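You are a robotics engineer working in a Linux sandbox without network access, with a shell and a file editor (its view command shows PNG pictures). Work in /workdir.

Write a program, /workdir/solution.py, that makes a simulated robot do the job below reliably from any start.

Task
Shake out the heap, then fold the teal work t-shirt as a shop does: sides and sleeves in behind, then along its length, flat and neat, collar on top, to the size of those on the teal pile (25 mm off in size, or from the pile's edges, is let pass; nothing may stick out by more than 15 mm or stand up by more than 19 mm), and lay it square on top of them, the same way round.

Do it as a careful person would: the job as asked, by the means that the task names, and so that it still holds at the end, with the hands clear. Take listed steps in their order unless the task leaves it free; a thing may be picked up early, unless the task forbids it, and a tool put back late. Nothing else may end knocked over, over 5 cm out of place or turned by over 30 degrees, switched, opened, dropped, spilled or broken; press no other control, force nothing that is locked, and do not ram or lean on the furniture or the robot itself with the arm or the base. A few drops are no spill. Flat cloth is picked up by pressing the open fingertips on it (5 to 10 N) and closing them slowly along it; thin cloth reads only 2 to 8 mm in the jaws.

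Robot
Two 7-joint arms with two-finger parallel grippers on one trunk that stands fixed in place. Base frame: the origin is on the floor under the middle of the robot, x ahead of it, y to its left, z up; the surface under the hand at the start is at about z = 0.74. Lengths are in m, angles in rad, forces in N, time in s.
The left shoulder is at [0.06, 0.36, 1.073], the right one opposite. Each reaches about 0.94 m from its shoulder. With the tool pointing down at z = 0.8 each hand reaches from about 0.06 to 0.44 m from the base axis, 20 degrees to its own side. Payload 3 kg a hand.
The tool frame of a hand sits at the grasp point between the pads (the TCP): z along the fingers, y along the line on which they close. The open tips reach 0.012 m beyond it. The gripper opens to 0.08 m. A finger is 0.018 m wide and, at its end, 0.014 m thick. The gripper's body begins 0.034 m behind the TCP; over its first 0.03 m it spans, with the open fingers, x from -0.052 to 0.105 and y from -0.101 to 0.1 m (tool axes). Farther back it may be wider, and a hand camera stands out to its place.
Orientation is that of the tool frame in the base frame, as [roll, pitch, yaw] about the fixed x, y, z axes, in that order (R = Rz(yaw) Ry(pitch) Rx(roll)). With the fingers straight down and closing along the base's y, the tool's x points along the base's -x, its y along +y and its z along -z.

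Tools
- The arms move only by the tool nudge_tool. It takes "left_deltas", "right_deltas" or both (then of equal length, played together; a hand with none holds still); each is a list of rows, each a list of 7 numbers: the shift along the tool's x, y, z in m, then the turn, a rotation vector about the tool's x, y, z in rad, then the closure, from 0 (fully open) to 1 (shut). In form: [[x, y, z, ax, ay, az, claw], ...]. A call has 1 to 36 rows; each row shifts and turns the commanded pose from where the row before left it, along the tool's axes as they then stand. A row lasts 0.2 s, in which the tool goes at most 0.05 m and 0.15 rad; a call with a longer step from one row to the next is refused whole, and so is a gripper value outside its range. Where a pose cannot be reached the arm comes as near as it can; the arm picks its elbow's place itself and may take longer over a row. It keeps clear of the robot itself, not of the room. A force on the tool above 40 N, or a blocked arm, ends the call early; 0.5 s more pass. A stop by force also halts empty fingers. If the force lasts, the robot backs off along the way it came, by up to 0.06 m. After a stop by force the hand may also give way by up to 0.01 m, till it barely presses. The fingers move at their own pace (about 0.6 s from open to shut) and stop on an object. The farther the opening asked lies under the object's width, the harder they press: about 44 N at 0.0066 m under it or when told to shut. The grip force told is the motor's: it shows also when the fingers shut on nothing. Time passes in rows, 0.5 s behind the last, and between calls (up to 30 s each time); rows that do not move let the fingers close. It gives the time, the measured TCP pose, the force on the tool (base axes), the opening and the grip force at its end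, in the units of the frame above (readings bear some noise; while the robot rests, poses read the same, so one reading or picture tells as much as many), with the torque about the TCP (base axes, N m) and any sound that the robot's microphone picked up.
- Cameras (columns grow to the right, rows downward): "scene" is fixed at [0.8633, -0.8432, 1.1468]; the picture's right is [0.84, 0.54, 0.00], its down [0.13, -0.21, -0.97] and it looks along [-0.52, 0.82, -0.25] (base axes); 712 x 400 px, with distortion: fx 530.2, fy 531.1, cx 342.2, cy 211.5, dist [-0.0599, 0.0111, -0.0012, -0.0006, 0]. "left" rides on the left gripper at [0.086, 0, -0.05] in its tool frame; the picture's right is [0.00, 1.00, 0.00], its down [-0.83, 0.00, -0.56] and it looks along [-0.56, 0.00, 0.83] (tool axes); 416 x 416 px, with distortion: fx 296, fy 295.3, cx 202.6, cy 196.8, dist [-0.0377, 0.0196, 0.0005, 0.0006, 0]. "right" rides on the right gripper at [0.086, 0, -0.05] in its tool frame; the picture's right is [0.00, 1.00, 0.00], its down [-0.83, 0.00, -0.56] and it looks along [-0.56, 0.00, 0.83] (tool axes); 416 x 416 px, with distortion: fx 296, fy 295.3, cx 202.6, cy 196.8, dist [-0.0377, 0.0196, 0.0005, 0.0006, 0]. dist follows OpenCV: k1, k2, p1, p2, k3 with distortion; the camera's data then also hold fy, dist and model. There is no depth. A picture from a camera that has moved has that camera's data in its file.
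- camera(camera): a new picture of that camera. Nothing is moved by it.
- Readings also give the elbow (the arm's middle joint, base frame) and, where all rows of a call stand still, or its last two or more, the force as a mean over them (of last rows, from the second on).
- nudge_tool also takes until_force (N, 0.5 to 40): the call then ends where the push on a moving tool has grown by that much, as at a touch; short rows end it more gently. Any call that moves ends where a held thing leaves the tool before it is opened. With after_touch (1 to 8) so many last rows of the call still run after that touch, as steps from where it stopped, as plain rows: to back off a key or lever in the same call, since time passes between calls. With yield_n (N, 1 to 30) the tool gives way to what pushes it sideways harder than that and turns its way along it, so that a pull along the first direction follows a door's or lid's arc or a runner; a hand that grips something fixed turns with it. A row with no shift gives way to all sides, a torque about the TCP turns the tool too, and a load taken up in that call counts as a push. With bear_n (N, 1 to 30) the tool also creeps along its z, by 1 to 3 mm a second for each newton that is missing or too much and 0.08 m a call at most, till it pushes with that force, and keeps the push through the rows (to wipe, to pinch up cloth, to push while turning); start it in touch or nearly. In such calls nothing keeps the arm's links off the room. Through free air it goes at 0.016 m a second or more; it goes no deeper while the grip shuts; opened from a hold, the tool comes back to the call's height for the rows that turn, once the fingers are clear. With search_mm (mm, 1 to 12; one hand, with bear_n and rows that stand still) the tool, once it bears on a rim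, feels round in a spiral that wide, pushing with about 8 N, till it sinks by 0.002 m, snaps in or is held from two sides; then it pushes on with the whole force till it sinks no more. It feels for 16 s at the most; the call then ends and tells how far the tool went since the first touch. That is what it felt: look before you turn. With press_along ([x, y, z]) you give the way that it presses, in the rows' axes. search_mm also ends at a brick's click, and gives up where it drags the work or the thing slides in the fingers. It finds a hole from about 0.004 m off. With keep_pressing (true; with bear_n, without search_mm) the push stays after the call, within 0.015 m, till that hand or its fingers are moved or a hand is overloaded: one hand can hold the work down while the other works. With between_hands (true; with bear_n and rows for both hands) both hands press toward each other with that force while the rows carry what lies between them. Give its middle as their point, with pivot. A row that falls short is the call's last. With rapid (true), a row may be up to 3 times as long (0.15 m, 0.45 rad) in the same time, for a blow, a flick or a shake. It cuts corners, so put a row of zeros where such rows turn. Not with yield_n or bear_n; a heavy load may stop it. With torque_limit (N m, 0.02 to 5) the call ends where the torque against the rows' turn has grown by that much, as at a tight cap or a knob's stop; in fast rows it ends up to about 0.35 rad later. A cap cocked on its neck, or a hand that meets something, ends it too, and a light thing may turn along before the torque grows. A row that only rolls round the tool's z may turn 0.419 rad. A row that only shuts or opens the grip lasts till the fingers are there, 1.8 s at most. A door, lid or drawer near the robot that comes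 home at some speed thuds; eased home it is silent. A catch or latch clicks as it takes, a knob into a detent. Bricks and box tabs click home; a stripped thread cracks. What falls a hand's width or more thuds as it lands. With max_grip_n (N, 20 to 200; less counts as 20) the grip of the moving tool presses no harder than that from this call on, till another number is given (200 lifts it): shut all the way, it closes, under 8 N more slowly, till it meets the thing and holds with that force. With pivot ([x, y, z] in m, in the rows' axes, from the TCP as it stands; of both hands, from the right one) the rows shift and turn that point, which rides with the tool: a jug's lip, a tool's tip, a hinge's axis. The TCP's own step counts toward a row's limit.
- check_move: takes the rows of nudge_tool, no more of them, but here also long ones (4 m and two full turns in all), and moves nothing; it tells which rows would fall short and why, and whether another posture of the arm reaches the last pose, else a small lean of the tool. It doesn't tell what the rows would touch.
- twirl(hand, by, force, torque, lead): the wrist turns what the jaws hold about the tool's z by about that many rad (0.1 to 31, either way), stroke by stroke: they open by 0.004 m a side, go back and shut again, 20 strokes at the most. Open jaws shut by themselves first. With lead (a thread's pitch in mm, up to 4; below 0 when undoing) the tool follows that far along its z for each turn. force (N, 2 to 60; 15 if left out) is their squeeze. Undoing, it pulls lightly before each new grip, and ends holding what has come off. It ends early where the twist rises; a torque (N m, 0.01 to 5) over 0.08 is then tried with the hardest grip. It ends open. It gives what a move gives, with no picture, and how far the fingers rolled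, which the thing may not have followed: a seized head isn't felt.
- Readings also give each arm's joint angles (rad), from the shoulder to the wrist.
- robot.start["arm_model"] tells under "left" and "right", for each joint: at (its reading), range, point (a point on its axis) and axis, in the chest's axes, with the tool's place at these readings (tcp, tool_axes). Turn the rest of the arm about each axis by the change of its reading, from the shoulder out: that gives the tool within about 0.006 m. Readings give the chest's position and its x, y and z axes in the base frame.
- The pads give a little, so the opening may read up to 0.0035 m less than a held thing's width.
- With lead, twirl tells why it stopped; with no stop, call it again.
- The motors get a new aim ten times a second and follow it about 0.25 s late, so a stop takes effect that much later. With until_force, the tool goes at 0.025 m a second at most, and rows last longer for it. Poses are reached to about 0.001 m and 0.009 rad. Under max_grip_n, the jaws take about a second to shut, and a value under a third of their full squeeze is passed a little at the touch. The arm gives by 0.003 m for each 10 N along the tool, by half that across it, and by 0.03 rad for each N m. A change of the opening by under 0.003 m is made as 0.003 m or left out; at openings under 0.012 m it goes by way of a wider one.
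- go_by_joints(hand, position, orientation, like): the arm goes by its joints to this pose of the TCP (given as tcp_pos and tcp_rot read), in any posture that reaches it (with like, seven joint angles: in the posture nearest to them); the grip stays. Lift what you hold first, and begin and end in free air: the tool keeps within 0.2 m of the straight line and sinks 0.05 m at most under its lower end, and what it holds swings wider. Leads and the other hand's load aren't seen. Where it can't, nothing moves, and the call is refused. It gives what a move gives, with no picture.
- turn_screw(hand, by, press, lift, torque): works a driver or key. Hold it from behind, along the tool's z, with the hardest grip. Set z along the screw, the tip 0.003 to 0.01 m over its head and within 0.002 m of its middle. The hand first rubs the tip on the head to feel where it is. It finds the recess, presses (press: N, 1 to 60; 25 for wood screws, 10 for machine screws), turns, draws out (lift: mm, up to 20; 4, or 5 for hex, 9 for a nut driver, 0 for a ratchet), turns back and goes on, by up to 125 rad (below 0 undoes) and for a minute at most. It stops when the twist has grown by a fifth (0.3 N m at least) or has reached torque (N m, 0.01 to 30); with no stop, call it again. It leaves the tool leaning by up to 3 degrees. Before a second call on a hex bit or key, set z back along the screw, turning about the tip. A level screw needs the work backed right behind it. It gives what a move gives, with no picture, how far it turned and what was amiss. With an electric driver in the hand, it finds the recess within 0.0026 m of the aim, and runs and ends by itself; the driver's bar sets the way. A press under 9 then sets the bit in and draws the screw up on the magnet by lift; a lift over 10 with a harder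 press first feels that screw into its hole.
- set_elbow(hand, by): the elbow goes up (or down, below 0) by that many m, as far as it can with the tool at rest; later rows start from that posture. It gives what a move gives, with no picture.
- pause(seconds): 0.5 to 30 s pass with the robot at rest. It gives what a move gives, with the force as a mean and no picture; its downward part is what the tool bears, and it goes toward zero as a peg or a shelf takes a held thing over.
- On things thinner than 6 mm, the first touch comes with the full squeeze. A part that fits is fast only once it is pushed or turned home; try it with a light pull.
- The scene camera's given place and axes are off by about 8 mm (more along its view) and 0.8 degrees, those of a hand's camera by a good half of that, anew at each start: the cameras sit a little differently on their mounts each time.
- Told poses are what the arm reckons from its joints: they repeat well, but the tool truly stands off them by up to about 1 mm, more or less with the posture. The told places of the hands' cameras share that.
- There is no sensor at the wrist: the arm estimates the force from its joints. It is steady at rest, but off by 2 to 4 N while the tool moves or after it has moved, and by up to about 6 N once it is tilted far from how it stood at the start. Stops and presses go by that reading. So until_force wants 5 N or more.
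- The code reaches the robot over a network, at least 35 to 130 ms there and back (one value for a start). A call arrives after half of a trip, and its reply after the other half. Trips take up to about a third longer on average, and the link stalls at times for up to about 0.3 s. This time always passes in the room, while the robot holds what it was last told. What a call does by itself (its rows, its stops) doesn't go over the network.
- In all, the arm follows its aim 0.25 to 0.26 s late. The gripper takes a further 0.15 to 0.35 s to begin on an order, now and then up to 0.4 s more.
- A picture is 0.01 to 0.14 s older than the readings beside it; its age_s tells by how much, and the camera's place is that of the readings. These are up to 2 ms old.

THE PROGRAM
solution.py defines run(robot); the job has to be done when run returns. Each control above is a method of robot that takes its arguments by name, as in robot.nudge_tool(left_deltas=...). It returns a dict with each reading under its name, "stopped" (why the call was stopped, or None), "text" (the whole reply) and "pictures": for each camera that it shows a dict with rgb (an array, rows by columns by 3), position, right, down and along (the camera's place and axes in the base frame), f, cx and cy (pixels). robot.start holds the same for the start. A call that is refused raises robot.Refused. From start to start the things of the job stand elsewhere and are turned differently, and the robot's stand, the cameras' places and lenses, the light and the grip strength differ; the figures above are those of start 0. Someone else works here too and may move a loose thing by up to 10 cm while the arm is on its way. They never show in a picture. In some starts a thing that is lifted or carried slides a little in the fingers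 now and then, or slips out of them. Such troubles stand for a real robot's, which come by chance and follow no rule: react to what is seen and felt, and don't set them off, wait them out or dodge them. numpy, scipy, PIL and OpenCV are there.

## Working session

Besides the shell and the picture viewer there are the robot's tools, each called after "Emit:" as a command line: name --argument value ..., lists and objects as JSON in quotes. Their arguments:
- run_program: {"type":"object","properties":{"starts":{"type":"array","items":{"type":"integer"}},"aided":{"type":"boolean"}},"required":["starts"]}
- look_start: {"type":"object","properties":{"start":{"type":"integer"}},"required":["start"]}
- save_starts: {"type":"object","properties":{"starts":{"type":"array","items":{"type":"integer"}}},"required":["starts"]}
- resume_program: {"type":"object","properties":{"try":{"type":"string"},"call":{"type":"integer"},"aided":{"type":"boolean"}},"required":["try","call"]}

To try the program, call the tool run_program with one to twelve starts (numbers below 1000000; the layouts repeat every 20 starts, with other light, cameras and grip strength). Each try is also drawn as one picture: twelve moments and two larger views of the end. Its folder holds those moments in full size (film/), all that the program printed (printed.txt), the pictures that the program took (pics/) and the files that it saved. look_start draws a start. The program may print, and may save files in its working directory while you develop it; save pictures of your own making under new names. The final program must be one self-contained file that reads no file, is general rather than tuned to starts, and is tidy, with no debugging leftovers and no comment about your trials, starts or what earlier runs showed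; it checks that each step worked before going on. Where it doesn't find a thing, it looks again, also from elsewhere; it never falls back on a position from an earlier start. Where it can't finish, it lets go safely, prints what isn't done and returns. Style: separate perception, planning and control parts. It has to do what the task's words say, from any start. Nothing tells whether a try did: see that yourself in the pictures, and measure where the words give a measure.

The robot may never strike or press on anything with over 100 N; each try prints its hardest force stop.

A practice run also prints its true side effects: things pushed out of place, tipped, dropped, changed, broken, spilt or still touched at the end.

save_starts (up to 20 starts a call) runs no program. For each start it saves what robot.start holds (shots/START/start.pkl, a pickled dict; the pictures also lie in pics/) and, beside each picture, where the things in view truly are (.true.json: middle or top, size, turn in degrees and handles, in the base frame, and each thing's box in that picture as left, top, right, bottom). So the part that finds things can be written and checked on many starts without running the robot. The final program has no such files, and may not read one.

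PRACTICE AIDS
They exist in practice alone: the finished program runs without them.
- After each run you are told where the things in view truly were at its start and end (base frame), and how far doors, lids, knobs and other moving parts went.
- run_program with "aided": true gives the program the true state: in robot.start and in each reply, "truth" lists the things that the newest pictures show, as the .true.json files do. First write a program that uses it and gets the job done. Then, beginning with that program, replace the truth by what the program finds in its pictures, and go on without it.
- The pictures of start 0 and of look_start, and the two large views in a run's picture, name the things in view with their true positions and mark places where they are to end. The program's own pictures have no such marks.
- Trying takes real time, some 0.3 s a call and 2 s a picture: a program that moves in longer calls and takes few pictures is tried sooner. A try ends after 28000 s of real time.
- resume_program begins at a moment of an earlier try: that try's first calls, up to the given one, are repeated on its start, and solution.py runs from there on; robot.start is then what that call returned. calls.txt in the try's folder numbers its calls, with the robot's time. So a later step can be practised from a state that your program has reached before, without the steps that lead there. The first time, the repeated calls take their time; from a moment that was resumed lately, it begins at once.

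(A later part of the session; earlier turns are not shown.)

```bash
cd /workdir; sed -n 1,420p src/5_job.py
```

```text
# ------------------------------------------------------------------- the job

FOLDING_PLACE = Frame((0.25, -0.138), rad(7))
HEM_PLACE = 0.61
MIDDLE_Y = -0.12
DIAGONAL = 0.65
TAPER = 0.02
SIDE_SLACK = 0.055
SLEEVE_SLACK = 0.066
LENGTH_SLACK = 0.04
SWING_ROWS = 7
TOLERANCE_SHARES = (0.8, 0.8, 0.8, 0.9, 0.9, 1, 1, 1)


def require(condition, complaint):
    if not condition:
        raise Trouble(complaint)


class Job:
    def __init__(self, robot):
        self.arms = Arms(robot)
        self.views = []
        self.pile = None
        self.home = None
        self.fetched = False
        self.face_down = False
        self.last_lobe = vec(0, 0)

    # Looking

    def calibrate(self):
        """Find how each hand camera sits on its mount, from four views of the table."""
        views = {hand: [] for hand in HANDS}
        for eye, target, yaw in [((0.35, 0.18, 1.15), (0.5, 0.2), 40), ((0.62, 0.2, 1.2), (0.5, 0.2), -160),
                                 ((0.5, 0.3, 1.25), (0.52, 0.1), -70), ((0.38, 0.22, 1.4), (0.55, 0.12), 0)]:
            self.arms.go({hand: camera_pose(hand, vec(eye[0], MIDDLE_Y + SIDE[hand] * eye[1], eye[2]),
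                                            vec(target[0], MIDDLE_Y + SIDE[hand] * target[1], TABLE),
                                            SIDE[hand] * rad(yaw)) for hand in HANDS})
            for hand in HANDS:
                views[hand].append(self.arms.look(hand))
        self.arms.mounts = {hand: calibrate(views[hand]) for hand in HANDS}
        dbg('mounts', mounts=self.arms.mounts)  #DEV

    def survey(self):
        """Look down with both cameras, from elsewhere if need be; finds the pile and returns the shirt's patch."""
        arms = self.arms
        for dx, dy in ((0, 0), (0.08, -0.15), (-0.05, 0.15)):
            arms.go({"left": camera_pose("left", vec(0.40 + dx, 0.02 + dy, 1.42), vec(0.64 + dx, dy - 0.08, TABLE), 0),
                     "right": camera_pose("right", vec(0.40 + dx, dy - 0.42, 1.42), vec(0.62 + dx, dy - 0.44, TABLE), 0)})
            for hand in HANDS:
                arms.unwind(hand)
            self.views = views = [arms.look(hand) for hand in HANDS]
            self.pile = track_pile(views[1], self.pile) if self.pile else find_pile(views[1])
            if self.pile and find_shirt(views, self.pile):
                return self.shirt_in(views)
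        raise Trouble("the shirt or the pile is not in sight")

    def look_at_pile(self, v=0.0, u=0.0, z=1.3):
        """A view of the pile from a place over it."""
        pile = self.pile
        self.arms.go({"left": pose("left", vec(0.4, 0.1, 1.25)),
                      "right": camera_pose("right", vec(*pile.point(v, u), z), vec(*pile.origin, PILE_TOP), pile.turn)}, slack=0.1)
        return self.arms.look("right")

    def measure_pile(self):
        """Take the pile's size from straight above, where its sides do not show."""
        self.survey()
        self.pile = find_pile(self.look_at_pile(-0.06)) or self.pile
        dbg('pile size', self.pile.origin, np.degrees(self.pile.turn), self.pile.length, self.pile.width)  #DEV

    def shirt_in(self, views):
        shirt = find_shirt(views, self.pile)
        require(shirt, "the shirt is not in sight")
        dbg('shirt', self.pile.origin, np.degrees(self.pile.turn), shirt.area, shirt=shirt.outline, pile=self.pile.corners())  #DEV
        return shirt

    def body(self, shirt, guess):
        body = fit_body(shirt, guess)
        dbg('body', body.origin, np.degrees(body.turn), body.length, body.width)  #DEV
        dbg('edges', [[round(edge_at(shirt, body, v, side) * 1000) for v in np.arange(-0.575, 0, 0.05)] for side in (1, -1)])  #DEV
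        return body

    # Moving both hands

    def pair(self, x, z, apart):
        """Both hands side by side, with the cloth between them."""
        return {hand: pose(hand, vec(x, MIDDLE_Y + SIDE[hand] * apart / 2, z), 0) for hand in HANDS}

    def raised(self):
        return {hand: shifted(self.arms.here(hand), dz=0.15 * (self.arms.place(hand)[2] < 0.85)) for hand in HANDS}

    def carry(self, pairs, **options):
        self.arms.go({hand: [pair[hand] for pair in pairs] for hand in HANDS}, **options)

    def tighten(self, most):
        """Move the hands apart till the cloth is taut; returns how far apart they should stay."""
        arms = self.arms
        way = unit(arms.place("left") - arms.place("right"))
        arms.go({hand: shifted(arms.here(hand), *(SIDE[hand] * most / 2 * way)) for hand in HANDS},
                slack=1, until_force=5)
        arms.check_grip(HANDS)
        apart = norm(arms.place("left") - arms.place("right")) - 0.012
        dbg('apart', apart)  #DEV
        return apart

    def put_down(self):
        """Lower cloth that hangs from a hand onto the middle of the table, open both hands and take them away."""
        arms = self.arms
        if arms.hindered:
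            arms.part()
        with contextlib.suppress(Trouble):
            if any(arms.holds(hand) and arms.place(hand)[2] > TABLE + 0.25 for hand in HANDS):
                self.carry([self.raised(), self.pair(0.55, 1.3, 0.3), self.pair(0.55, TABLE + 0.12, 0.3)])
        with contextlib.suppress(Trouble):
            arms.let_go([hand for hand in HANDS if arms.holds(hand) or arms.place(hand)[2] < 1.0], 0.15)
        arms.park(*HANDS)

    # Opening the heap

    def pinch_tip(self, hand, shirt, tip):
        inward = shirt.inward(tip)
        dbg('tip', hand, tip, inward, marks=[tip])  #DEV
        require(can_pinch(hand, tip + 0.02 * inward, self.pile), f"the {hand} hand cannot get at the shirt's tip")
        self.arms.pinch({hand: pinch_pose(hand, tip + 0.02 * inward, inward)}, tip + 0.1 * inward)

    def take_lobe(self, shirt):
        """Pinch the part that sticks out most; returns the hand that holds it."""
        for place in shirt.lobes():
            for hand in ("right", "left"):
                if can_pinch(hand, place + 0.02 * shirt.inward(place), self.pile) and norm(place - self.last_lobe) > 0.03:
                    self.last_lobe = place
                    self.arms.park(OTHER[hand])
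                    self.pinch_tip(hand, shirt, place)
                    return hand
        raise Trouble("the shirt is out of reach")

    def hang(self, hand, over):
        """Lift the shirt clear of the table; returns the length that hangs down."""
        arms, other = self.arms, OTHER[hand]
        grip = vec(0.52, MIDDLE_Y - 0.02, 1.6)
        watch = camera_pose(other, vec(0.36, grip[1] + 0.62 * SIDE[other], 1.05), vec(*grip[:2], 1.05))
        arms.go({hand: [pose(hand, vec(*over, max(arms.place(hand)[2], 1.0))), pose(hand, grip, lean=rad(80))],
                 other: [shifted(arms.here(other), dz=0.1 * (arms.place(other)[2] < 1.1)), watch]}, calm=SWING_ROWS)
        arms.check_grip([hand])
        length = hanging_length(arms.look(other), self.pile, arms.place(hand))
        dbg('length', hand, length)  #DEV
        require(length > 0.15, "the shirt does not hang from the hand")
        return length

    def take_lowest(self, hand, length):
        """Trail the lowest tip onto the table and pinch it with the other hand."""
        arms, other = self.arms, OTHER[hand]
        way = vec(0, SIDE[hand])
        spot = vec(0.55, MIDDLE_Y) - 0.1 * way
        touch = pose(hand, vec(*spot, TABLE + length + 0.02))
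        trailed = pose(hand, vec(*(spot + 0.38 * way), TABLE + max(length - 0.2, 0.15)))
        watch = camera_pose(other, vec(*(spot - 0.1 * way), 1.2), vec(*(spot + 0.07 * way), TABLE), angle(way))
        arms.go({hand: [touch, trailed], other: [arms.here(other), watch]}, calm=SWING_ROWS)
        shirt = self.shirt_in([arms.look(other)])
        self.pinch_tip(other, shirt, shirt.tip(-way))

    def lay_diagonal(self, keeper, length):
        """Trail the shirt out on the table from both hands; one keeps its hold, the other looks."""
        arms, free, apart = self.arms, OTHER[keeper], min(length - 0.08, 0.66)
        self.carry([self.raised(), self.pair(0.78, 1.24, apart)], calm=6)
        arms.check_grip(HANDS)
        self.carry([self.pair(0.78, 1.18, apart), self.pair(0.40, 0.94, apart), self.pair(0.36, 0.84, apart - 0.02)])
        arms.let_go([free])
        arms.go({free: camera_pose(free, vec(0.45, MIDDLE_Y + SIDE[free] * 0.15, 1.35), vec(0.6, MIDDLE_Y, TABLE), 0)})
        return arms.look(free)

    def take_sleeves(self, shirt):
        """Work round the shirt from tip to tip till each hand holds the sleeve that lays it face down.

        Hung by a sleeve, its lowest tip is the far corner of the hem. Trailed out by these two,
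        it shows its collar, and the other sleeve lies farthest off."""
        arms, hand, over = self.arms, self.take_lobe(shirt), shirt.middle
        for _ in range(6):
            length, other = self.hang(hand, over), OTHER[hand]
            self.take_lowest(hand, length)
            if length < DIAGONAL:
                over = (arms.place("left") + arms.place("right"))[:2] / 2
                arms.go({hand: pose(hand, vec(*arms.place(hand)[:2], TABLE + 0.1))})
                arms.let_go([hand])
                hand = other
                continue
            view = self.lay_diagonal(hand, length)
            shirt = self.shirt_in([view])
            collar = find_collar(shirt)
            hem_side = "left" if collar and collar.along[1] > 0 else "right"
            front = collar and shows_front(view, collar, TABLE + 0.003)
            far = shirt.tip(unit(vec(1, SIDE[hem_side] * (0.6 if collar else 0.3))))
            dbg('diagonal', hand, bool(collar), front, hem_side)  #DEV
            if front and hem_side == other:
                return self.pinch_tip(other, shirt, far)
            arms.let_go([hand])
            hand, over = hem_side if front else "right", shirt.middle
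            arms.park(OTHER[hand])
            self.pinch_tip(hand, shirt, far)
        raise Trouble("the shirt does not open")

    def show_hem(self):
        """Hold the shirt by its sleeves and trail its hem out on the table."""
        self.carry([self.raised(), self.pair(0.62, 1.32, 0.57)])
        apart = self.tighten(0.14)
        self.carry([self.pair(0.86, 1.3, apart)], calm=6)
        self.carry([self.pair(0.86, 1.23, apart), self.pair(0.42, 1.0, apart), self.pair(0.35, 0.84, apart - 0.05)])
        self.arms.let_go(HANDS)

    def shake_and_lay(self, corners):
        """Take both hem corners, shake the shirt out and lay it with its collar toward the robot."""
        arms, place = self.arms, FOLDING_PLACE
        across = unit(corners["left"] - corners["right"])
        down = -perp(across)
        grips = {hand: corners[hand] - 0.018 * down - 0.015 * SIDE[hand] * across for hand in HANDS}
        dbg('hem', corners, marks=list(corners.values()))  #DEV
        arms.pinch({hand: pinch_pose(hand, grips[hand], across, angle(down) - SIDE[hand] * np.pi) for hand in HANDS},
                   (grips["left"] + grips["right"]) / 2 - 0.2 * down)

        def held(v, z, apart, u=0.0):
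            return {hand: sheet_pose(hand, vec(*place.point(v, u + SIDE[hand] * apart / 2), z),
                                     place.turn + np.pi, place.along) for hand in HANDS}

        self.carry([self.raised(), held(0.2, 1.42, norm(grips["left"] - grips["right"]) - 0.03)], calm=SWING_ROWS)
        apart = self.tighten(0.1)
        flicks = [held(0.2, z, apart) for z in (1.5, 1.5, 1.39, 1.39) * 2 + (1.42,)]
        arms.play({hand: [shifted(f[hand], closure=1) for f in flicks] for hand in HANDS}, rapid=True)
        arms.check_grip(HANDS)
        self.carry([held(-0.04, 1.42, apart, 0.02)], calm=SWING_ROWS)
        self.carry([held(v, z, apart, u) for v, z, u in np.linspace((-0.04, TABLE + 0.46, 0.02), (HEM_PLACE, TABLE + 0.04, 0), 8)])
        arms.check_grip(HANDS)
        arms.let_go(HANDS)

    def open_out(self):
        shirt = self.survey()
        if not (self.face_down and find_hem(shirt)):
            self.face_down = False
            self.take_sleeves(shirt)
            self.show_hem()
            shirt = self.survey()
        corners = find_hem(shirt)
        require(corners, "the hem does not lie out")
        self.face_down = True
        self.shake_and_lay(corners)

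    # Folding

    def fold_side(self, hand, shirt, body, hinges):
        """Turn one side in: its own hand takes the hem corner, the other reaches under for the sleeve."""
        arms, side, other = self.arms, SIDE[hand], OTHER[hand]
        holds = {other: sleeve_end(shirt, body, side, other), hand: (-0.028, edge_at(shirt, body, -0.03, side) - 0.016)}
        grips = {h: body.point(v, side * u) for h, (v, u) in holds.items()}
        landings = {h: within_reach(h, body.point(v, side * (2 * hinges(v) - u + (SIDE_SLACK if h == hand else SLEEVE_SLACK)))) for h, (v, u) in holds.items()}
        dbg('grips', holds, marks=[*grips.values(), *landings.values()])  #DEV
        clear = pose(hand, vec(0.7, grips[hand][1], 1.25), body.turn + np.pi)
        arms.go({hand: clear, other: low_pose(other, vec(0.45, MIDDLE_Y, 1.0), 30)})
        arms.unwind(other)
        arms.pinch({other: low_pose(other, vec(*grips[other], TABLE + 0.012), 30)}, body.point(-0.5, 0), NARROW_OPENING)
        lifted = low_pose(other, vec(*(grips[other] - 0.01 * side * body.across), TABLE + 0.05))
        arms.go({other: [shifted(arms.here(other), dz=0.03), lifted]})
        arms.pinch({hand: pinch_pose(hand, grips[hand], body.across, body.turn + np.pi)}, body.point(-0.2, 0), NARROW_OPENING)
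        yaw = arms.here(hand)[3]
        arms.go({hand: [upright_pose(hand, p, yaw) for p in fold_arc(grips[hand], landings[hand], 0.7, 0.02, 0.032)],
                 other: [low_pose(other, p) for p in fold_arc(grips[other], landings[other], 0.6, 0.045, 0.04)]}, step=0.04)
        arms.check_grip(HANDS)
        arms.wipe_off(HANDS, -0.025 * side * body.across)
        arms.go({hand: clear})

    def fold_sides(self):
        def half(v):
            return self.pile.width / 2 + 0.002 - TAPER * (1 + v / 0.56)

        shirt = self.survey()
        body = self.body(shirt, FOLDING_PLACE)
        require(find_hem(shirt) and HEM[0] < body.width < HEM[1], "the shirt does not lie flat")
        self.face_down = not shows_front(self.views[0], Frame(body.point(-SHIRT_LENGTH, 0), body.turn), TABLE + 0.004)
        require(self.face_down, "the shirt lies face up")
        self.fold_side("right", shirt, body, half)
        shirt = self.survey()
        body = self.body(shirt, body)
        dbg('check right', [round(1000 * (edge_at(shirt, body, v, -1))) for v in np.arange(-0.55, 0, 0.05)])  #DEV
        self.fold_side("left", shirt, body, lambda v: 2 * half(v) - edge_at(shirt, body, np.clip(v, -0.5, -0.05), -1))

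    def fold_length(self):
        """Bring the hem over to the shoulders; returns the frame of the shoulders' half."""
        arms, shirt = self.arms, self.survey()
        strip = self.body(shirt, FOLDING_PLACE)
        require(abs(strip.width - self.pile.width) < 0.06, "the sides are not folded in")
        fold = self.pile.length + COLLAR_TIPS - SHIRT_LENGTH
        holds = {hand: SIDE[hand] * (edge_at(shirt, strip, -0.08, SIDE[hand]) - 0.025) for hand in HANDS}
        level = farthest_pinch(strip, holds)
        require(level, "the hem is out of reach")
        dbg('length fold', fold, level)  #DEV
        arms.pinch(carrying_poses(strip, level, holds, TABLE + 0.012), strip.point(level, 0))
        upper = upper_half(shirt, strip)
        landing = vec(*strip.coords(upper.point(2 * fold - level + LENGTH_SLACK, 0)))
        dbg('landing', landing, np.degrees(upper.turn - strip.turn))  #DEV
        self.carry([carrying_poses(strip, v, {hand: holds[hand] + u for hand in HANDS}, z)
                    for v, u, z in fold_arc(vec(level, 0), landing, 0.6, 0.017, 0.05)], step=0.04)
        arms.check_grip(HANDS)
        arms.let_go(HANDS)
        return upper

    # Stacking

    def push_board(self, goal, side):
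        """Slide the board with the right hand's open fingertips against one long edge."""
        arms, strokes = self.arms, push_strokes(self.pile, goal, side)
        dbg('push', self.pile.origin, np.degrees(self.pile.turn), goal.origin, np.degrees(goal.turn), [(t[1].origin, np.degrees(t[1].turn)) for t in strokes])  #DEV

        def against(frame, z, back=0.0):
            return pushing_pose(frame, back, z, side > 0)

        start = strokes[0][0][0]
        arms.go({"right": against(start, 1.0, 0.035)})
        arms.unwind("right")
        for back in (0.035, 0.07):
            arms.go({"right": [against(start, z, back) for z in (TABLE + 0.1, TABLE + 0.04)]}, slack=0.015)
            arms.sink("right", TABLE + 0.018)
            arms.touch_down(["right"])
            z = arms.place("right")[2] + 0.0032
            arms.go({"right": shifted(arms.here("right"), dz=0.005)})
            if z < TABLE + 0.025:
                break
        require(z < TABLE + 0.025, "the fingers do not get down beside the board")
        for track, pushed in strokes:
            arms.go({"right": against(track[0], z, 0.02)}, step=0.03)
            approach = [against(track[0], z, back) for back in np.arange(0.016, 0, -0.004)]
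            arms.go({"right": approach + [against(frame, z) for frame in track] + [against(track[-1], z, 0.02)]}, step=0.012, slack=0.012)
            require(arms.place("right")[2] < z + 0.003, "the fingers ride up on the board")
            self.pile = pushed
        arms.go({"right": [against(track[-1], z + 0.01, 0.03), against(track[-1], 1.0, 0.03)]})

    def fetch_board(self):
        """Slide the pile to where both hands reach it; returns the shirt's patch beside it."""
        shirt = self.survey()
        self.home, self.fetched, goal = self.home or self.pile, True, place_beside(shirt, self.pile)
        self.push_board(goal, -1)
        shirt = self.survey()
        require(norm(self.pile.origin - goal.origin) < 0.05, "the pile did not come along")
        return shirt

    def return_board(self):
        """Slide the pile back to where it stood."""
        for _ in range(3):
            if self.home.coords(self.pile.origin)[1] < 0.025:
                break
            with self.guarded():
                self.push_board(self.home, 1)
            self.pile = track_pile(self.look_at_pile(-0.06), self.pile)
        dbg('returned', 1000 * vec(*self.home.coords(self.pile.origin)), np.degrees(self.pile.turn - self.home.turn))  #DEV
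        self.fetched = False

    def turn_onto_pile(self, packet):
        """Lifted by its fold and laid the other way, collar first, the packet comes to lie face up."""
        arms, pile = self.arms, self.pile
        holds = packet_holds(packet, pile)
        dbg('packet', packet.origin, np.degrees(packet.turn), packet.length, packet.width, holds)  #DEV
        arms.pinch(carrying_poses(packet, -0.016, holds, TABLE + 0.014), packet.point(-0.2, 0), NARROW_OPENING, ALL_LAYERS)
        lift = [carrying_poses(packet, v, holds, TABLE + up) for v, up in ((-0.01, 0.1), (0, 0.27), (0.03, packet.length + 0.09))]
        taut = {hand: u + 0.002 * SIDE[hand] for hand, u in holds.items()}
        track = [carrying_poses(pile, v, taut, z) for v, z in laying_track(pile, packet.length)]
        self.carry(lift + track[:1], calm=SWING_ROWS)
        arms.check_grip(HANDS)
        self.carry(track[1:], step=0.03)
        arms.check_grip(HANDS)
        arms.let_go(HANDS)
        with self.guarded():
            arms.go({"left": [shifted(arms.here("left"), 0.12, 0.08, 0.03), parked("left")]})
            arms.unwind("right")

    def inspect(self):
        """The relief of what lies on the pile."""
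        places = ((0.05, 0.06, 1.24), (0.05, -0.06, 1.23), (-0.1, -0.1, 1.22), (-0.1, 0.1, 1.22), (-0.12, 0, 1.24))
        relief = Relief([self.look_at_pile(*place) for place in places], self.pile)
        self.arms.unwind("right")
        dbg('laid', [round(1000 * relief.edge(v, s)) for s in (1, -1) for v in (-0.14, 0, 0.12)], relief.area, pile=(self.pile.origin, self.pile.turn, self.pile.length, self.pile.width))  #DEV
        return relief

    def pat(self, bumps):
        """Press bumps down with the right hand's fingertips."""
        arms, limits = self.arms, vec(self.pile.length, self.pile.width) / 2 - 0.012
        clear = PILE_TOP + max(bump[2] for bump in bumps) + 0.02
        dbg('pat', np.round(1000 * np.array(bumps)).astype(int).tolist())  #DEV
        for bump in sorted(bumps, key=angle):
            above = pile_pose(self.pile, *np.clip(bump[:2], -limits, limits), clear, PAT_OPENING)
            lifted = shifted(arms.here("right"), dz=max(0, clear - arms.place("right")[2]))
            arms.go({"right": [lifted, lifted, above]})
            arms.sink("right", PILE_TOP + 0.025)
        arms.go({"right": shifted(arms.here("right"), dz=0.1)})

    def tuck(self, bulges):
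        """Push cloth that sticks out at the sides back in with the flat of the right hand's fingers."""
        arms, low, high = self.arms, PILE_TOP + 0.02, PILE_TOP + 0.075
        dbg('tuck', np.round(1000 * np.array(bulges)).astype(int).tolist())  #DEV

        def beside(v, u, gap, z):
            return pile_pose(self.pile, v, u + np.sign(u) * (FINGER_HALF + gap), z, TUCK_OPENING, self.pile.turn + QUARTER)

        for v, u, line in sorted(bulges, key=angle):
            arms.go({"right": [beside(v, u, 0.012, z) for z in (high, high, low)]})
            arms.go({"right": beside(v, line, 0.002, low)}, step=0.008)
            arms.go({"right": [beside(v, u, 0.012, z) for z in (low, high)]})

    def smooth(self, share):
        """Pat the laid shirt flat and square its sides; returns what is still amiss with it."""
        relief = self.inspect()
        require(relief.area > 0.05, "the shirt does not lie on the pile")
        for high, wide in ((0.007, 0.005), (0.012, 0.007), (0.014, 0.009)):
            if relief.bumps(high):
                with self.guarded():
                    self.pat(relief.bumps(high)[:8])
                relief = self.inspect()
            if relief.bulges(self.pile, wide):
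                with self.guarded():
                    self.tuck(relief.bulges(self.pile, wide))
                relief = self.inspect()
        return relief.faults(self.pile, share)
```

```bash
cd /workdir; sed -n 420,500p src/5_job.py; cat src/3_plan.py; cat src/9_dev.py; cat dev/v39.py
```

```text
    def stack(self, strip, share):
        """Put the folded shirt on the pile; returns what is amiss with it there."""
        packet = fit_packet(self.fetch_board(), strip)
        require(abs(packet.length - self.pile.length) < 0.04, "the shirt is not folded to length")
        self.turn_onto_pile(packet)
        return self.smooth(share)

    # Starting over

    def set_aside(self, hand):
        """Lift the shirt that a hand holds and trail it down out of the way of the board."""
        arms, other = self.arms, OTHER[hand]
        arms.go({hand: [shifted(arms.here(hand), dz=0.15), pose(hand, vec(0.56, arms.place(hand)[1], 1.5))],
                 other: pose(other, vec(0.4, 0.5 * SIDE[other], 1.2))}, calm=SWING_ROWS)
        arms.check_grip([hand])
        arms.go({hand: [pose(hand, vec(0.52, 0.05, 1.5)), pose(hand, vec(0.55, 0.03, TABLE + 0.08))]}, calm=SWING_ROWS)
        arms.let_go([hand], 0.2)
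        self.face_down = False

    def clear_board(self):
        """Take the shirt off the pile and away from the board's edge, and slide the board back."""
        arms = self.arms
        for _ in range(4):
            with self.guarded():
                relief = self.inspect()
                if relief.area > 0.015:
                    v, u, height = relief.core()
                    grip = pile_pose(self.pile, v, u, PILE_TOP + 0.6 * height + 0.008, KEEP)
                    arms.pinch({"right": grip}, self.pile.point(v + 0.1, u))
                    self.set_aside("right")
                    continue
                shirt = self.survey()
                v, u = self.pile.coords(shirt.points)
                if u[abs(v) < 0.2].min(initial=1) > self.pile.width / 2 + 0.07:
                    break
                self.set_aside(self.take_lobe(shirt))
        self.return_board()

    @contextlib.contextmanager
    def guarded(self):
        """After a step that goes wrong, note why and let go safely."""
        try:
            yield
        except Trouble as trouble:
            print("Setback:", trouble)
            dbg('TROUBLE', trouble)  #DEV
            self.put_down()

    def attempt(self, share):
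        """One go at the job; returns what is amiss after it, by that share of the tolerances."""
        with self.guarded():
            if self.fetched:
                self.clear_board()
            self.open_out()
            self.fold_sides()
            return self.stack(self.fold_length(), share)
        return ["the shirt does not lie folded on the pile"]

    def finish(self):
        """Put the pile back and take the hands away; returns what is amiss with its place."""
        with self.guarded():
            if self.fetched:
                self.return_board()
        self.arms.park(*HANDS)
        astray = self.home and norm(self.pile.origin - self.home.origin) > 0.05
        return ["the pile is not back in its place"] if astray else []


def run(robot):
    job, faults = Job(robot), ["the shirt and the pile were not found"]
    with job.guarded():
        job.calibrate()
        job.measure_pile()
        for share in TOLERANCE_SHARES:
            faults = job.attempt(share)
            dbg('FAULTS', faults)  #DEV
            if not faults:
                break
    faults += job.finish()
    print("Not done: " + "; ".join(faults) if faults else "The shirt lies folded on the pile.")
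# ------------------------------------------------------------------ planning
# A pose is [x, y, z, yaw, lean_x, lean_y, closure]. With yaw 0 the jaws close along y and the
# camera is on the robot's side; lean is the way the fingers point off the vertical, times the angle.
# A closure of NaN leaves the jaws as they are.

DOWN = np.diag([-1.0, 1.0, -1.0])
CAMERA_PLACE = vec(0.086, 0, -0.05)
CAMERA_AXIS = vec(-0.561, 0, 0.828)
KEEP = np.nan
FINGER_HALF = 0.009
BOARD_RIM = 0.014
SHARPEST_BEND = 3.0
BESIDE = Frame((0.476, -0.44), rad(12))
COMB_DEPTH = 0.07
FOLD_INSET = 0.06
CARRY_LEAN = {"left": rad(35), "right": 0.0}
CARRY_SWING = {"left": 1.0, "right": 0.5}


def tool_axes(yaw, lean):
    tilt = Rotation.from_rotvec([lean[1], -lean[0], 0])
    return (tilt * Rotation.from_rotvec([0, 0, yaw])).as_matrix() @ DOWN


def yaw_and_lean(axes):
    lean = unit(axes[:2, 2]) * np.arccos(np.clip(-axes[2, 2], -1, 1))
    level = tool_axes(0, lean)
    return np.arctan2(-axes[:, 0] @ level[:, 1], axes[:, 0] @ level[:, 0]), lean


def azimuth(hand, place):
    return angle(np.asarray(place)[:2] - SHOULDER[hand][:2])


def middle_yaw(hand, place):
    """The yaw at which the wrist stands in the middle of its range."""
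    return azimuth(hand, place) - SIDE[hand] * np.pi / 4


def stretch(hand, place, lean):
    """The distance from shoulder to wrist that a pose needs; the arm allows 0.719 m."""
    fingers = tool_axes(0, lean)[:, 2]
    flange = np.asarray(place) - 0.21 * fingers - SHOULDER[hand]
    along = flange @ fingers
    return np.hypot(along, norm(flange - along * fingers) - 0.088)


def easy_lean(hand, place, way=None, most=90, limit=0.68):
    """The least lean along a direction that keeps the elbow bent."""
    way = heading(azimuth(hand, place)) if way is None else way
    tilts = rad(np.arange(0, most + 1.0, 2))
    needs = np.array([stretch(hand, place, tilt * way) for tilt in tilts])
    return tilts[np.argmax(needs <= max(limit, needs.min() + 0.004))] * way


def pose(hand, place, yaw=None, lean=None, closure=KEEP):
    yaw = azimuth(hand, place) if yaw is None else yaw
    lean = easy_lean(hand, place) if lean is None else lean
    if np.isscalar(lean):
        lean = lean * heading(azimuth(hand, place))
    middle = middle_yaw(hand, place)
    return vec(*place, middle + wrap(yaw - middle), *lean, closure)


def camera_pose(hand, eye, target, yaw=None):
    """The pose that puts a hand's camera at a place and aims it at a target."""
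    sight = unit(target - eye)
    yaw = angle(sight) if yaw is None else yaw
    lean = least_squares(lambda lean: tool_axes(yaw, lean) @ CAMERA_AXIS - sight, [0, 0]).x
    return pose(hand, eye - tool_axes(yaw, lean) @ CAMERA_PLACE, yaw, lean, 0.0)


def parked(hand):
    """A hand on its own side, out of the other's way."""
    return pose(hand, vec(0.42, 0.4 * SIDE[hand], 1.2))


def shifted(start, dx=0.0, dy=0.0, dz=0.0, closure=None):
    moved = start + vec(dx, dy, dz, 0, 0, 0, 0)
    if closure is not None:
        moved[6] = closure
    return moved


def turn_between(a, b):
    return Rotation.from_matrix(tool_axes(a[3], a[4:6]).T @ tool_axes(b[3], b[4:6])).magnitude()


def interpolate(starts, ways, step, turn):
    """One pose per row for each hand; the hands pass their way points together."""
    now, paths = dict(starts), {hand: [] for hand in ways}
    for k in range(max(map(len, ways.values()))):
        goals, count = {}, 1
        for hand, way in ways.items():
            goal = way[min(k, len(way) - 1)]
            goals[hand] = np.where(np.isnan(goal), now[hand], goal)
            marks = np.linspace(now[hand], goals[hand], 5)
            turned = sum(turn_between(a, b) for a, b in zip(marks, marks[1:]))
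            count = max(count, int(np.ceil(max(norm(marks[-1, :3] - marks[0, :3]) / step, turned / turn))))
        for hand in ways:
            paths[hand] += list(np.linspace(now[hand], goals[hand], count + 1)[1:])
        now = goals
    return paths


def calmed(path, rows):
    """A path averaged over one swing of the hanging cloth, so that it leaves no swing behind."""
    padded = np.array([path[0]] * (rows - 1) + list(path) + [path[-1]] * (rows - 1))
    return [padded[k:k + rows].mean(0) for k in range(len(path) + rows - 1)]


def to_rows(place, axes, path, scale=1):
    """Poses as steps in the tool's own axes."""
    rows = []
    for goal in path:
        shift = axes.T @ (goal[:3] - place)
        turn = Rotation.from_matrix(axes.T @ tool_axes(goal[3], goal[4:6])).as_rotvec()
        shift *= min(1, 0.0499 * scale / max(norm(shift), 1e-9))
        turn *= min(1, 0.1499 * scale / max(norm(turn), 1e-9))
        rows.append([*map(float, shift), *map(float, turn), float(np.clip(goal[6], 0, 1))])
        place, axes = place + axes @ shift, axes @ Rotation.from_rotvec(turn).as_matrix()
    return rows


def pinch_pose(hand, place, closing, near_yaw=None):
    """Fingertips on the cloth, closing along a direction, with the wrist in easy range.

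    Far out the hand has to lean. It then closes across its reach with the camera on the high side,
    so that both fingertips and nothing else meet the table."""
    tcp = vec(*place, TABLE + 0.012)
    lean = easy_lean(hand, tcp, most=34, limit=0.70)
    if norm(lean) > rad(5):
        return pose(hand, tcp, azimuth(hand, place) + np.pi, lean)
    near_yaw = middle_yaw(hand, place) if near_yaw is None else near_yaw
    return pose(hand, tcp, near_yaw + wrap(angle(closing) + QUARTER - near_yaw, np.pi), 0)


def can_pinch(hand, place, pile):
    """Within reach, on the table, and with room for the palm beside the pile."""
    column, row = np.clip(np.round(cells(place)).astype(int), 0, np.array(MAP_SHAPE[::-1]) - 1)
    return ON_TABLE[row, column] and pile.outside(place) > 0.1 and REACH[0] < norm(place - SHOULDER[hand][:2]) < REACH[1]


def within_reach(hand, place):
    """The nearest place on the table at which a hand can still let go of cloth."""
    offset = place - SHOULDER[hand][:2]
    return SHOULDER[hand][:2] + offset * min(1, (REACH[1] + 0.005) / norm(offset))


def sheet_pose(hand, place, yaw, forward):
    """A hand that holds up an edge: it leans only across that edge."""
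    return pose(hand, place, yaw, easy_lean(hand, place, forward))


def upright_pose(hand, place, yaw):
    """A hand as upright as its reach allows."""
    return pose(hand, place, yaw, easy_lean(hand, place, most=60, limit=0.70))


def carrying_poses(frame, v, holds, z):
    """Both hands at the corners of the packet's fold.

    A turn within the hanging cloth would pleat it, so each keeps its lean along the fold. They swing about the fold
    as far as their reach needs; the right one less, which keeps its wrist off its stops."""
    for swing in rad(np.arange(0, 76, 3)):
        poses = {}
        for hand, u in holds.items():
            leaning = tool_axes(frame.turn - SIDE[hand] * QUARTER, -SIDE[hand] * CARRY_LEAN[hand] * frame.across)
            yaw, lean = yaw_and_lean(tool_axes(0, CARRY_SWING[hand] * swing * frame.along) @ DOWN @ leaning)
            poses[hand] = pose(hand, vec(*frame.point(v, u), z), yaw, lean)
        if all(stretch(hand, p[:3], p[4:6]) < 0.712 for hand, p in poses.items()):
            break
    return poses


def farthest_pinch(strip, holds):
    """The level nearest to the hem at which both hands can pinch the strip's edges; None if too far from it."""
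    for v in np.arange(-0.05, -0.12, -0.005):
        if all(stretch(hand, vec(*strip.point(v, u), TABLE + 0.012), -SIDE[hand] * CARRY_LEAN[hand] * strip.across) < 0.70
               for hand, u in holds.items()):
            return v
    return None


def low_pose(hand, place, most=50):
    """A hand that reaches across under the other arm: the farther out, the flatter."""
    far = norm(place[:2] - SHOULDER[hand][:2])
    return pose(hand, place, azimuth(hand, place) + np.pi, rad(np.clip(110 * (far - 0.35), 0, most)))


def fold_arc(grip, landing, rise, first, last):
    """Places on a flattened half circle from a grip to its landing, at two heights over the table."""
    return [vec(*(grip + (landing - grip) * (1 - np.cos(t)) / 2),
                TABLE + first + (last - first) * t / np.pi + rise * norm(landing - grip) / 2 * np.sin(t))
            for t in np.linspace(0, np.pi, 9)[1:]]


def place_beside(shirt, pile):
    """Where both hands reach the pile: as close to the folded shirt as its board allows."""
    v, u = BESIDE.coords(shirt.points)
    edge = u[abs(v) < pile.length / 2 + 0.02].min(initial=0.3)
    return Frame(BESIDE.point(0, min(edge - pile.width / 2 - BOARD_RIM - 0.02, 0.02)), BESIDE.turn)


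def push_strokes(pile, goal, side):
    """Two strokes that push the board by one long edge: the fingertips' frames, and where each leaves the pile.

    The board only runs square to the pushed edge, so it is steered along two arcs,
    each pushed off its middle by what the bend needs."""
    travel = goal.origin - pile.origin
    first, last, length = pile.turn - side * QUARTER, goal.turn - side * QUARTER, norm(travel) / 2
    between = first + wrap(2 * angle(travel) - (first + last) / 2 - first)
    between = np.clip(between, max(first, last) - SHARPEST_BEND * length, min(first, last) + SHARPEST_BEND * length)
    start, strokes = pile.origin, []
    for a, b in ((first, between), (between, last)):
        bend = (b - a) / length
        offset = -np.clip(0.024 * bend * (1 + 0.08 * bend ** 2), -0.11, 0.11)
        middles = [Frame(start + t * length * heading(a + t * (b - a) / 2), a + t * (b - a)) for t in np.linspace(0, 1, 5)]
        start = middles[-1].origin
        strokes.append(([Frame(m.point(-pile.width / 2 - BOARD_RIM - FINGER_HALF, offset), m.turn) for m in middles],
                        pile.moved_to(Frame(start, b + side * QUARTER))))
    return strokes


def pushing_pose(frame, back, z, flat):
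    """The open right hand at the board's edge: nearly upright, or flat so that its palm stays off the shirt on top."""
    yaw, lean, lead = (frame.turn + np.pi, rad(49), 0.008) if flat else (frame.turn, rad(9), 0.0)
    return pose("right", vec(*frame.point(lead - back, 0), z), yaw, lean * frame.along, 0.0)


def laying_track(pile, length):
    """Places (v, z) of the fold while a hanging packet is laid on the pile.

    Its ends are let down behind the pile and drawn up over the far edge, which combs them flat."""
    near, far = -pile.length / 2 + 0.022, pile.length / 2
    low = TABLE + length - COMB_DEPTH
    return [(far + 0.055, TABLE + length + 0.08), (far + 0.055, TABLE + length + 0.01), (far + 0.01, low),
            (far - 0.75 * (low - PILE_TOP), PILE_TOP + 0.08), (near + 0.03, PILE_TOP + 0.055), (near, PILE_TOP + 0.038)]


def packet_holds(packet, pile):
    """How far to each side the hands pinch the fold.

    Held well inside its edges the flaps stay shut; the left hand goes as far in as its reach over the pile allows."""
    for inset in np.linspace(FOLD_INSET, 0.02, 9):
        holds = {"left": packet.width / 2 - inset, "right": FOLD_INSET - packet.width / 2}
        poses = [carrying_poses(pile, v, holds, z)["left"] for v, z in laying_track(pile, packet.length)]
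        if all(stretch("left", p[:3], p[4:6]) < 0.719 for p in poses):
            break
    return holds


def pile_pose(pile, v, u, z, closure, yaw=None):
    """The right hand over the pile; close to its own base it leans back, which spares the elbow."""
    place = pile.point(v, u)
    lean = -4.4 * max(0.0, 0.36 - norm(place - SHOULDER["right"][:2]))
    return pose("right", vec(*place, z), yaw, lean, closure)




import pickle, sys, time
_log = open('log.txt', 'w')
np.set_printoptions(precision=3, suppress=True, linewidth=200)
_state = dict(n=0, t0=time.time(), k=0)
def _fmt(a):
    if isinstance(a, (float, np.floating)): return '%.3f' % a
    if isinstance(a, dict): return '{' + ', '.join(f'{k}: {_fmt(v)}' for k, v in a.items()) + '}'
    if isinstance(a, (list, tuple)): return '[' + ', '.join(map(_fmt, a)) + ']'
    return str(a)
def dbg(tag, *a, **data):
    print('  *', tag, *map(_fmt, a), file=_log, flush=True)
    if data:
        _state['k'] += 1
        pickle.dump(data, open(f"d{_state['n']:03d}_{_state['k']:02d}_{tag}.pkl", 'wb'))
class _Proxy:
    def __init__(s, r): s.r = r; s.start = r.start; s.Refused = r.Refused
    def __getattr__(s, name):
        def call(**kw):
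            f = sys._getframe(1); names = []
            while f and len(names) < 2:
                if f.f_code.co_name not in ('send', 'play', 'go', 'look', '<listcomp>', '<dictcomp>'): names.append(f.f_code.co_name)
                f = f.f_back
            if _state.get('clock', 0) > _state.get('cap', 470): raise _Cap()
            rep = getattr(s.r, name)(**kw); _state['clock'] = rep.get('clock', _state.get('clock', 0)); _state['n'] += 1; n = _state['n']
            if name == 'camera':
                c = kw['camera']; pic = dict(rep['pictures'][c]); pic['truth'] = rep.get('truth'); pic['hand'] = c
                if c in HANDS: pic['tcp'] = rep.get(c + '_tcp_pos'); pic['rot'] = rep.get(c + '_tcp_rot')
                pickle.dump(pic, open(f'p{n:03d}_{names[1] if names[0] == "look_at_pile" else names[0]}_{c}.pkl', 'wb'))
                t = [t for t in rep.get('truth') or [] if 'work' in t['name']]
                for q in rep.get('truth') or []:
                    if 'timber' not in q['name'] and names[0] in ('look_at_pile',) and 'inspect' not in names and c != 'scene': print('    TRUE', {k: q[k] for k in q if k not in ('box', 'handles')}, file=_log)
                print(f'#{n} camera {c}', *([] if not t else [{k: t[0][k] for k in ('own_corners', 'neck', 'top_z', 'lies_open')}]), file=_log, flush=True)
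            elif name == 'check_move': pass
            else:
                hs = [h for h in HANDS if h + '_deltas' in kw or kw.get('hand') == h]
                print(f'#{n}', '<'.join(names), 't=%.1f real=%.0f' % (rep['clock'], time.time() - _state['t0']), rep.get('stopped') or '',
                      *[f"\n    {h[0]} p={np.array(rep[h+'_tcp_pos'])} F={rep[h+'_contact_force']} w={rep[h+'_gripper_width']} q={np.round(rep[h+'_joint angles'],1).tolist()}" for h in hs], file=_log, flush=True)
                for l in rep['text'].splitlines():
                    if 'out of reach' in l or 'sound' in l or 'thud' in l: print('    NOTE', l, file=_log)
                if not rep['text'].startswith('clock'): print('    TEXT', rep['text'].split('clock:')[0].strip(), file=_log, flush=True)
            return rep
        return call
_run = run
def run(robot):
    _state['rng'] = np.random.default_rng(int(next(iter(robot.start['pictures'].values()))['rgb'].sum())) if robot.start.get('pictures') else np.random.default_rng(0)
    if 'vary' in globals(): vary(_state['rng'])
    try: _run(_Proxy(robot))
    except _Cap: dbg('CAP')
class _Cap(Exception): pass
def vary(rng):
    _state['cap'] = 2400
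```

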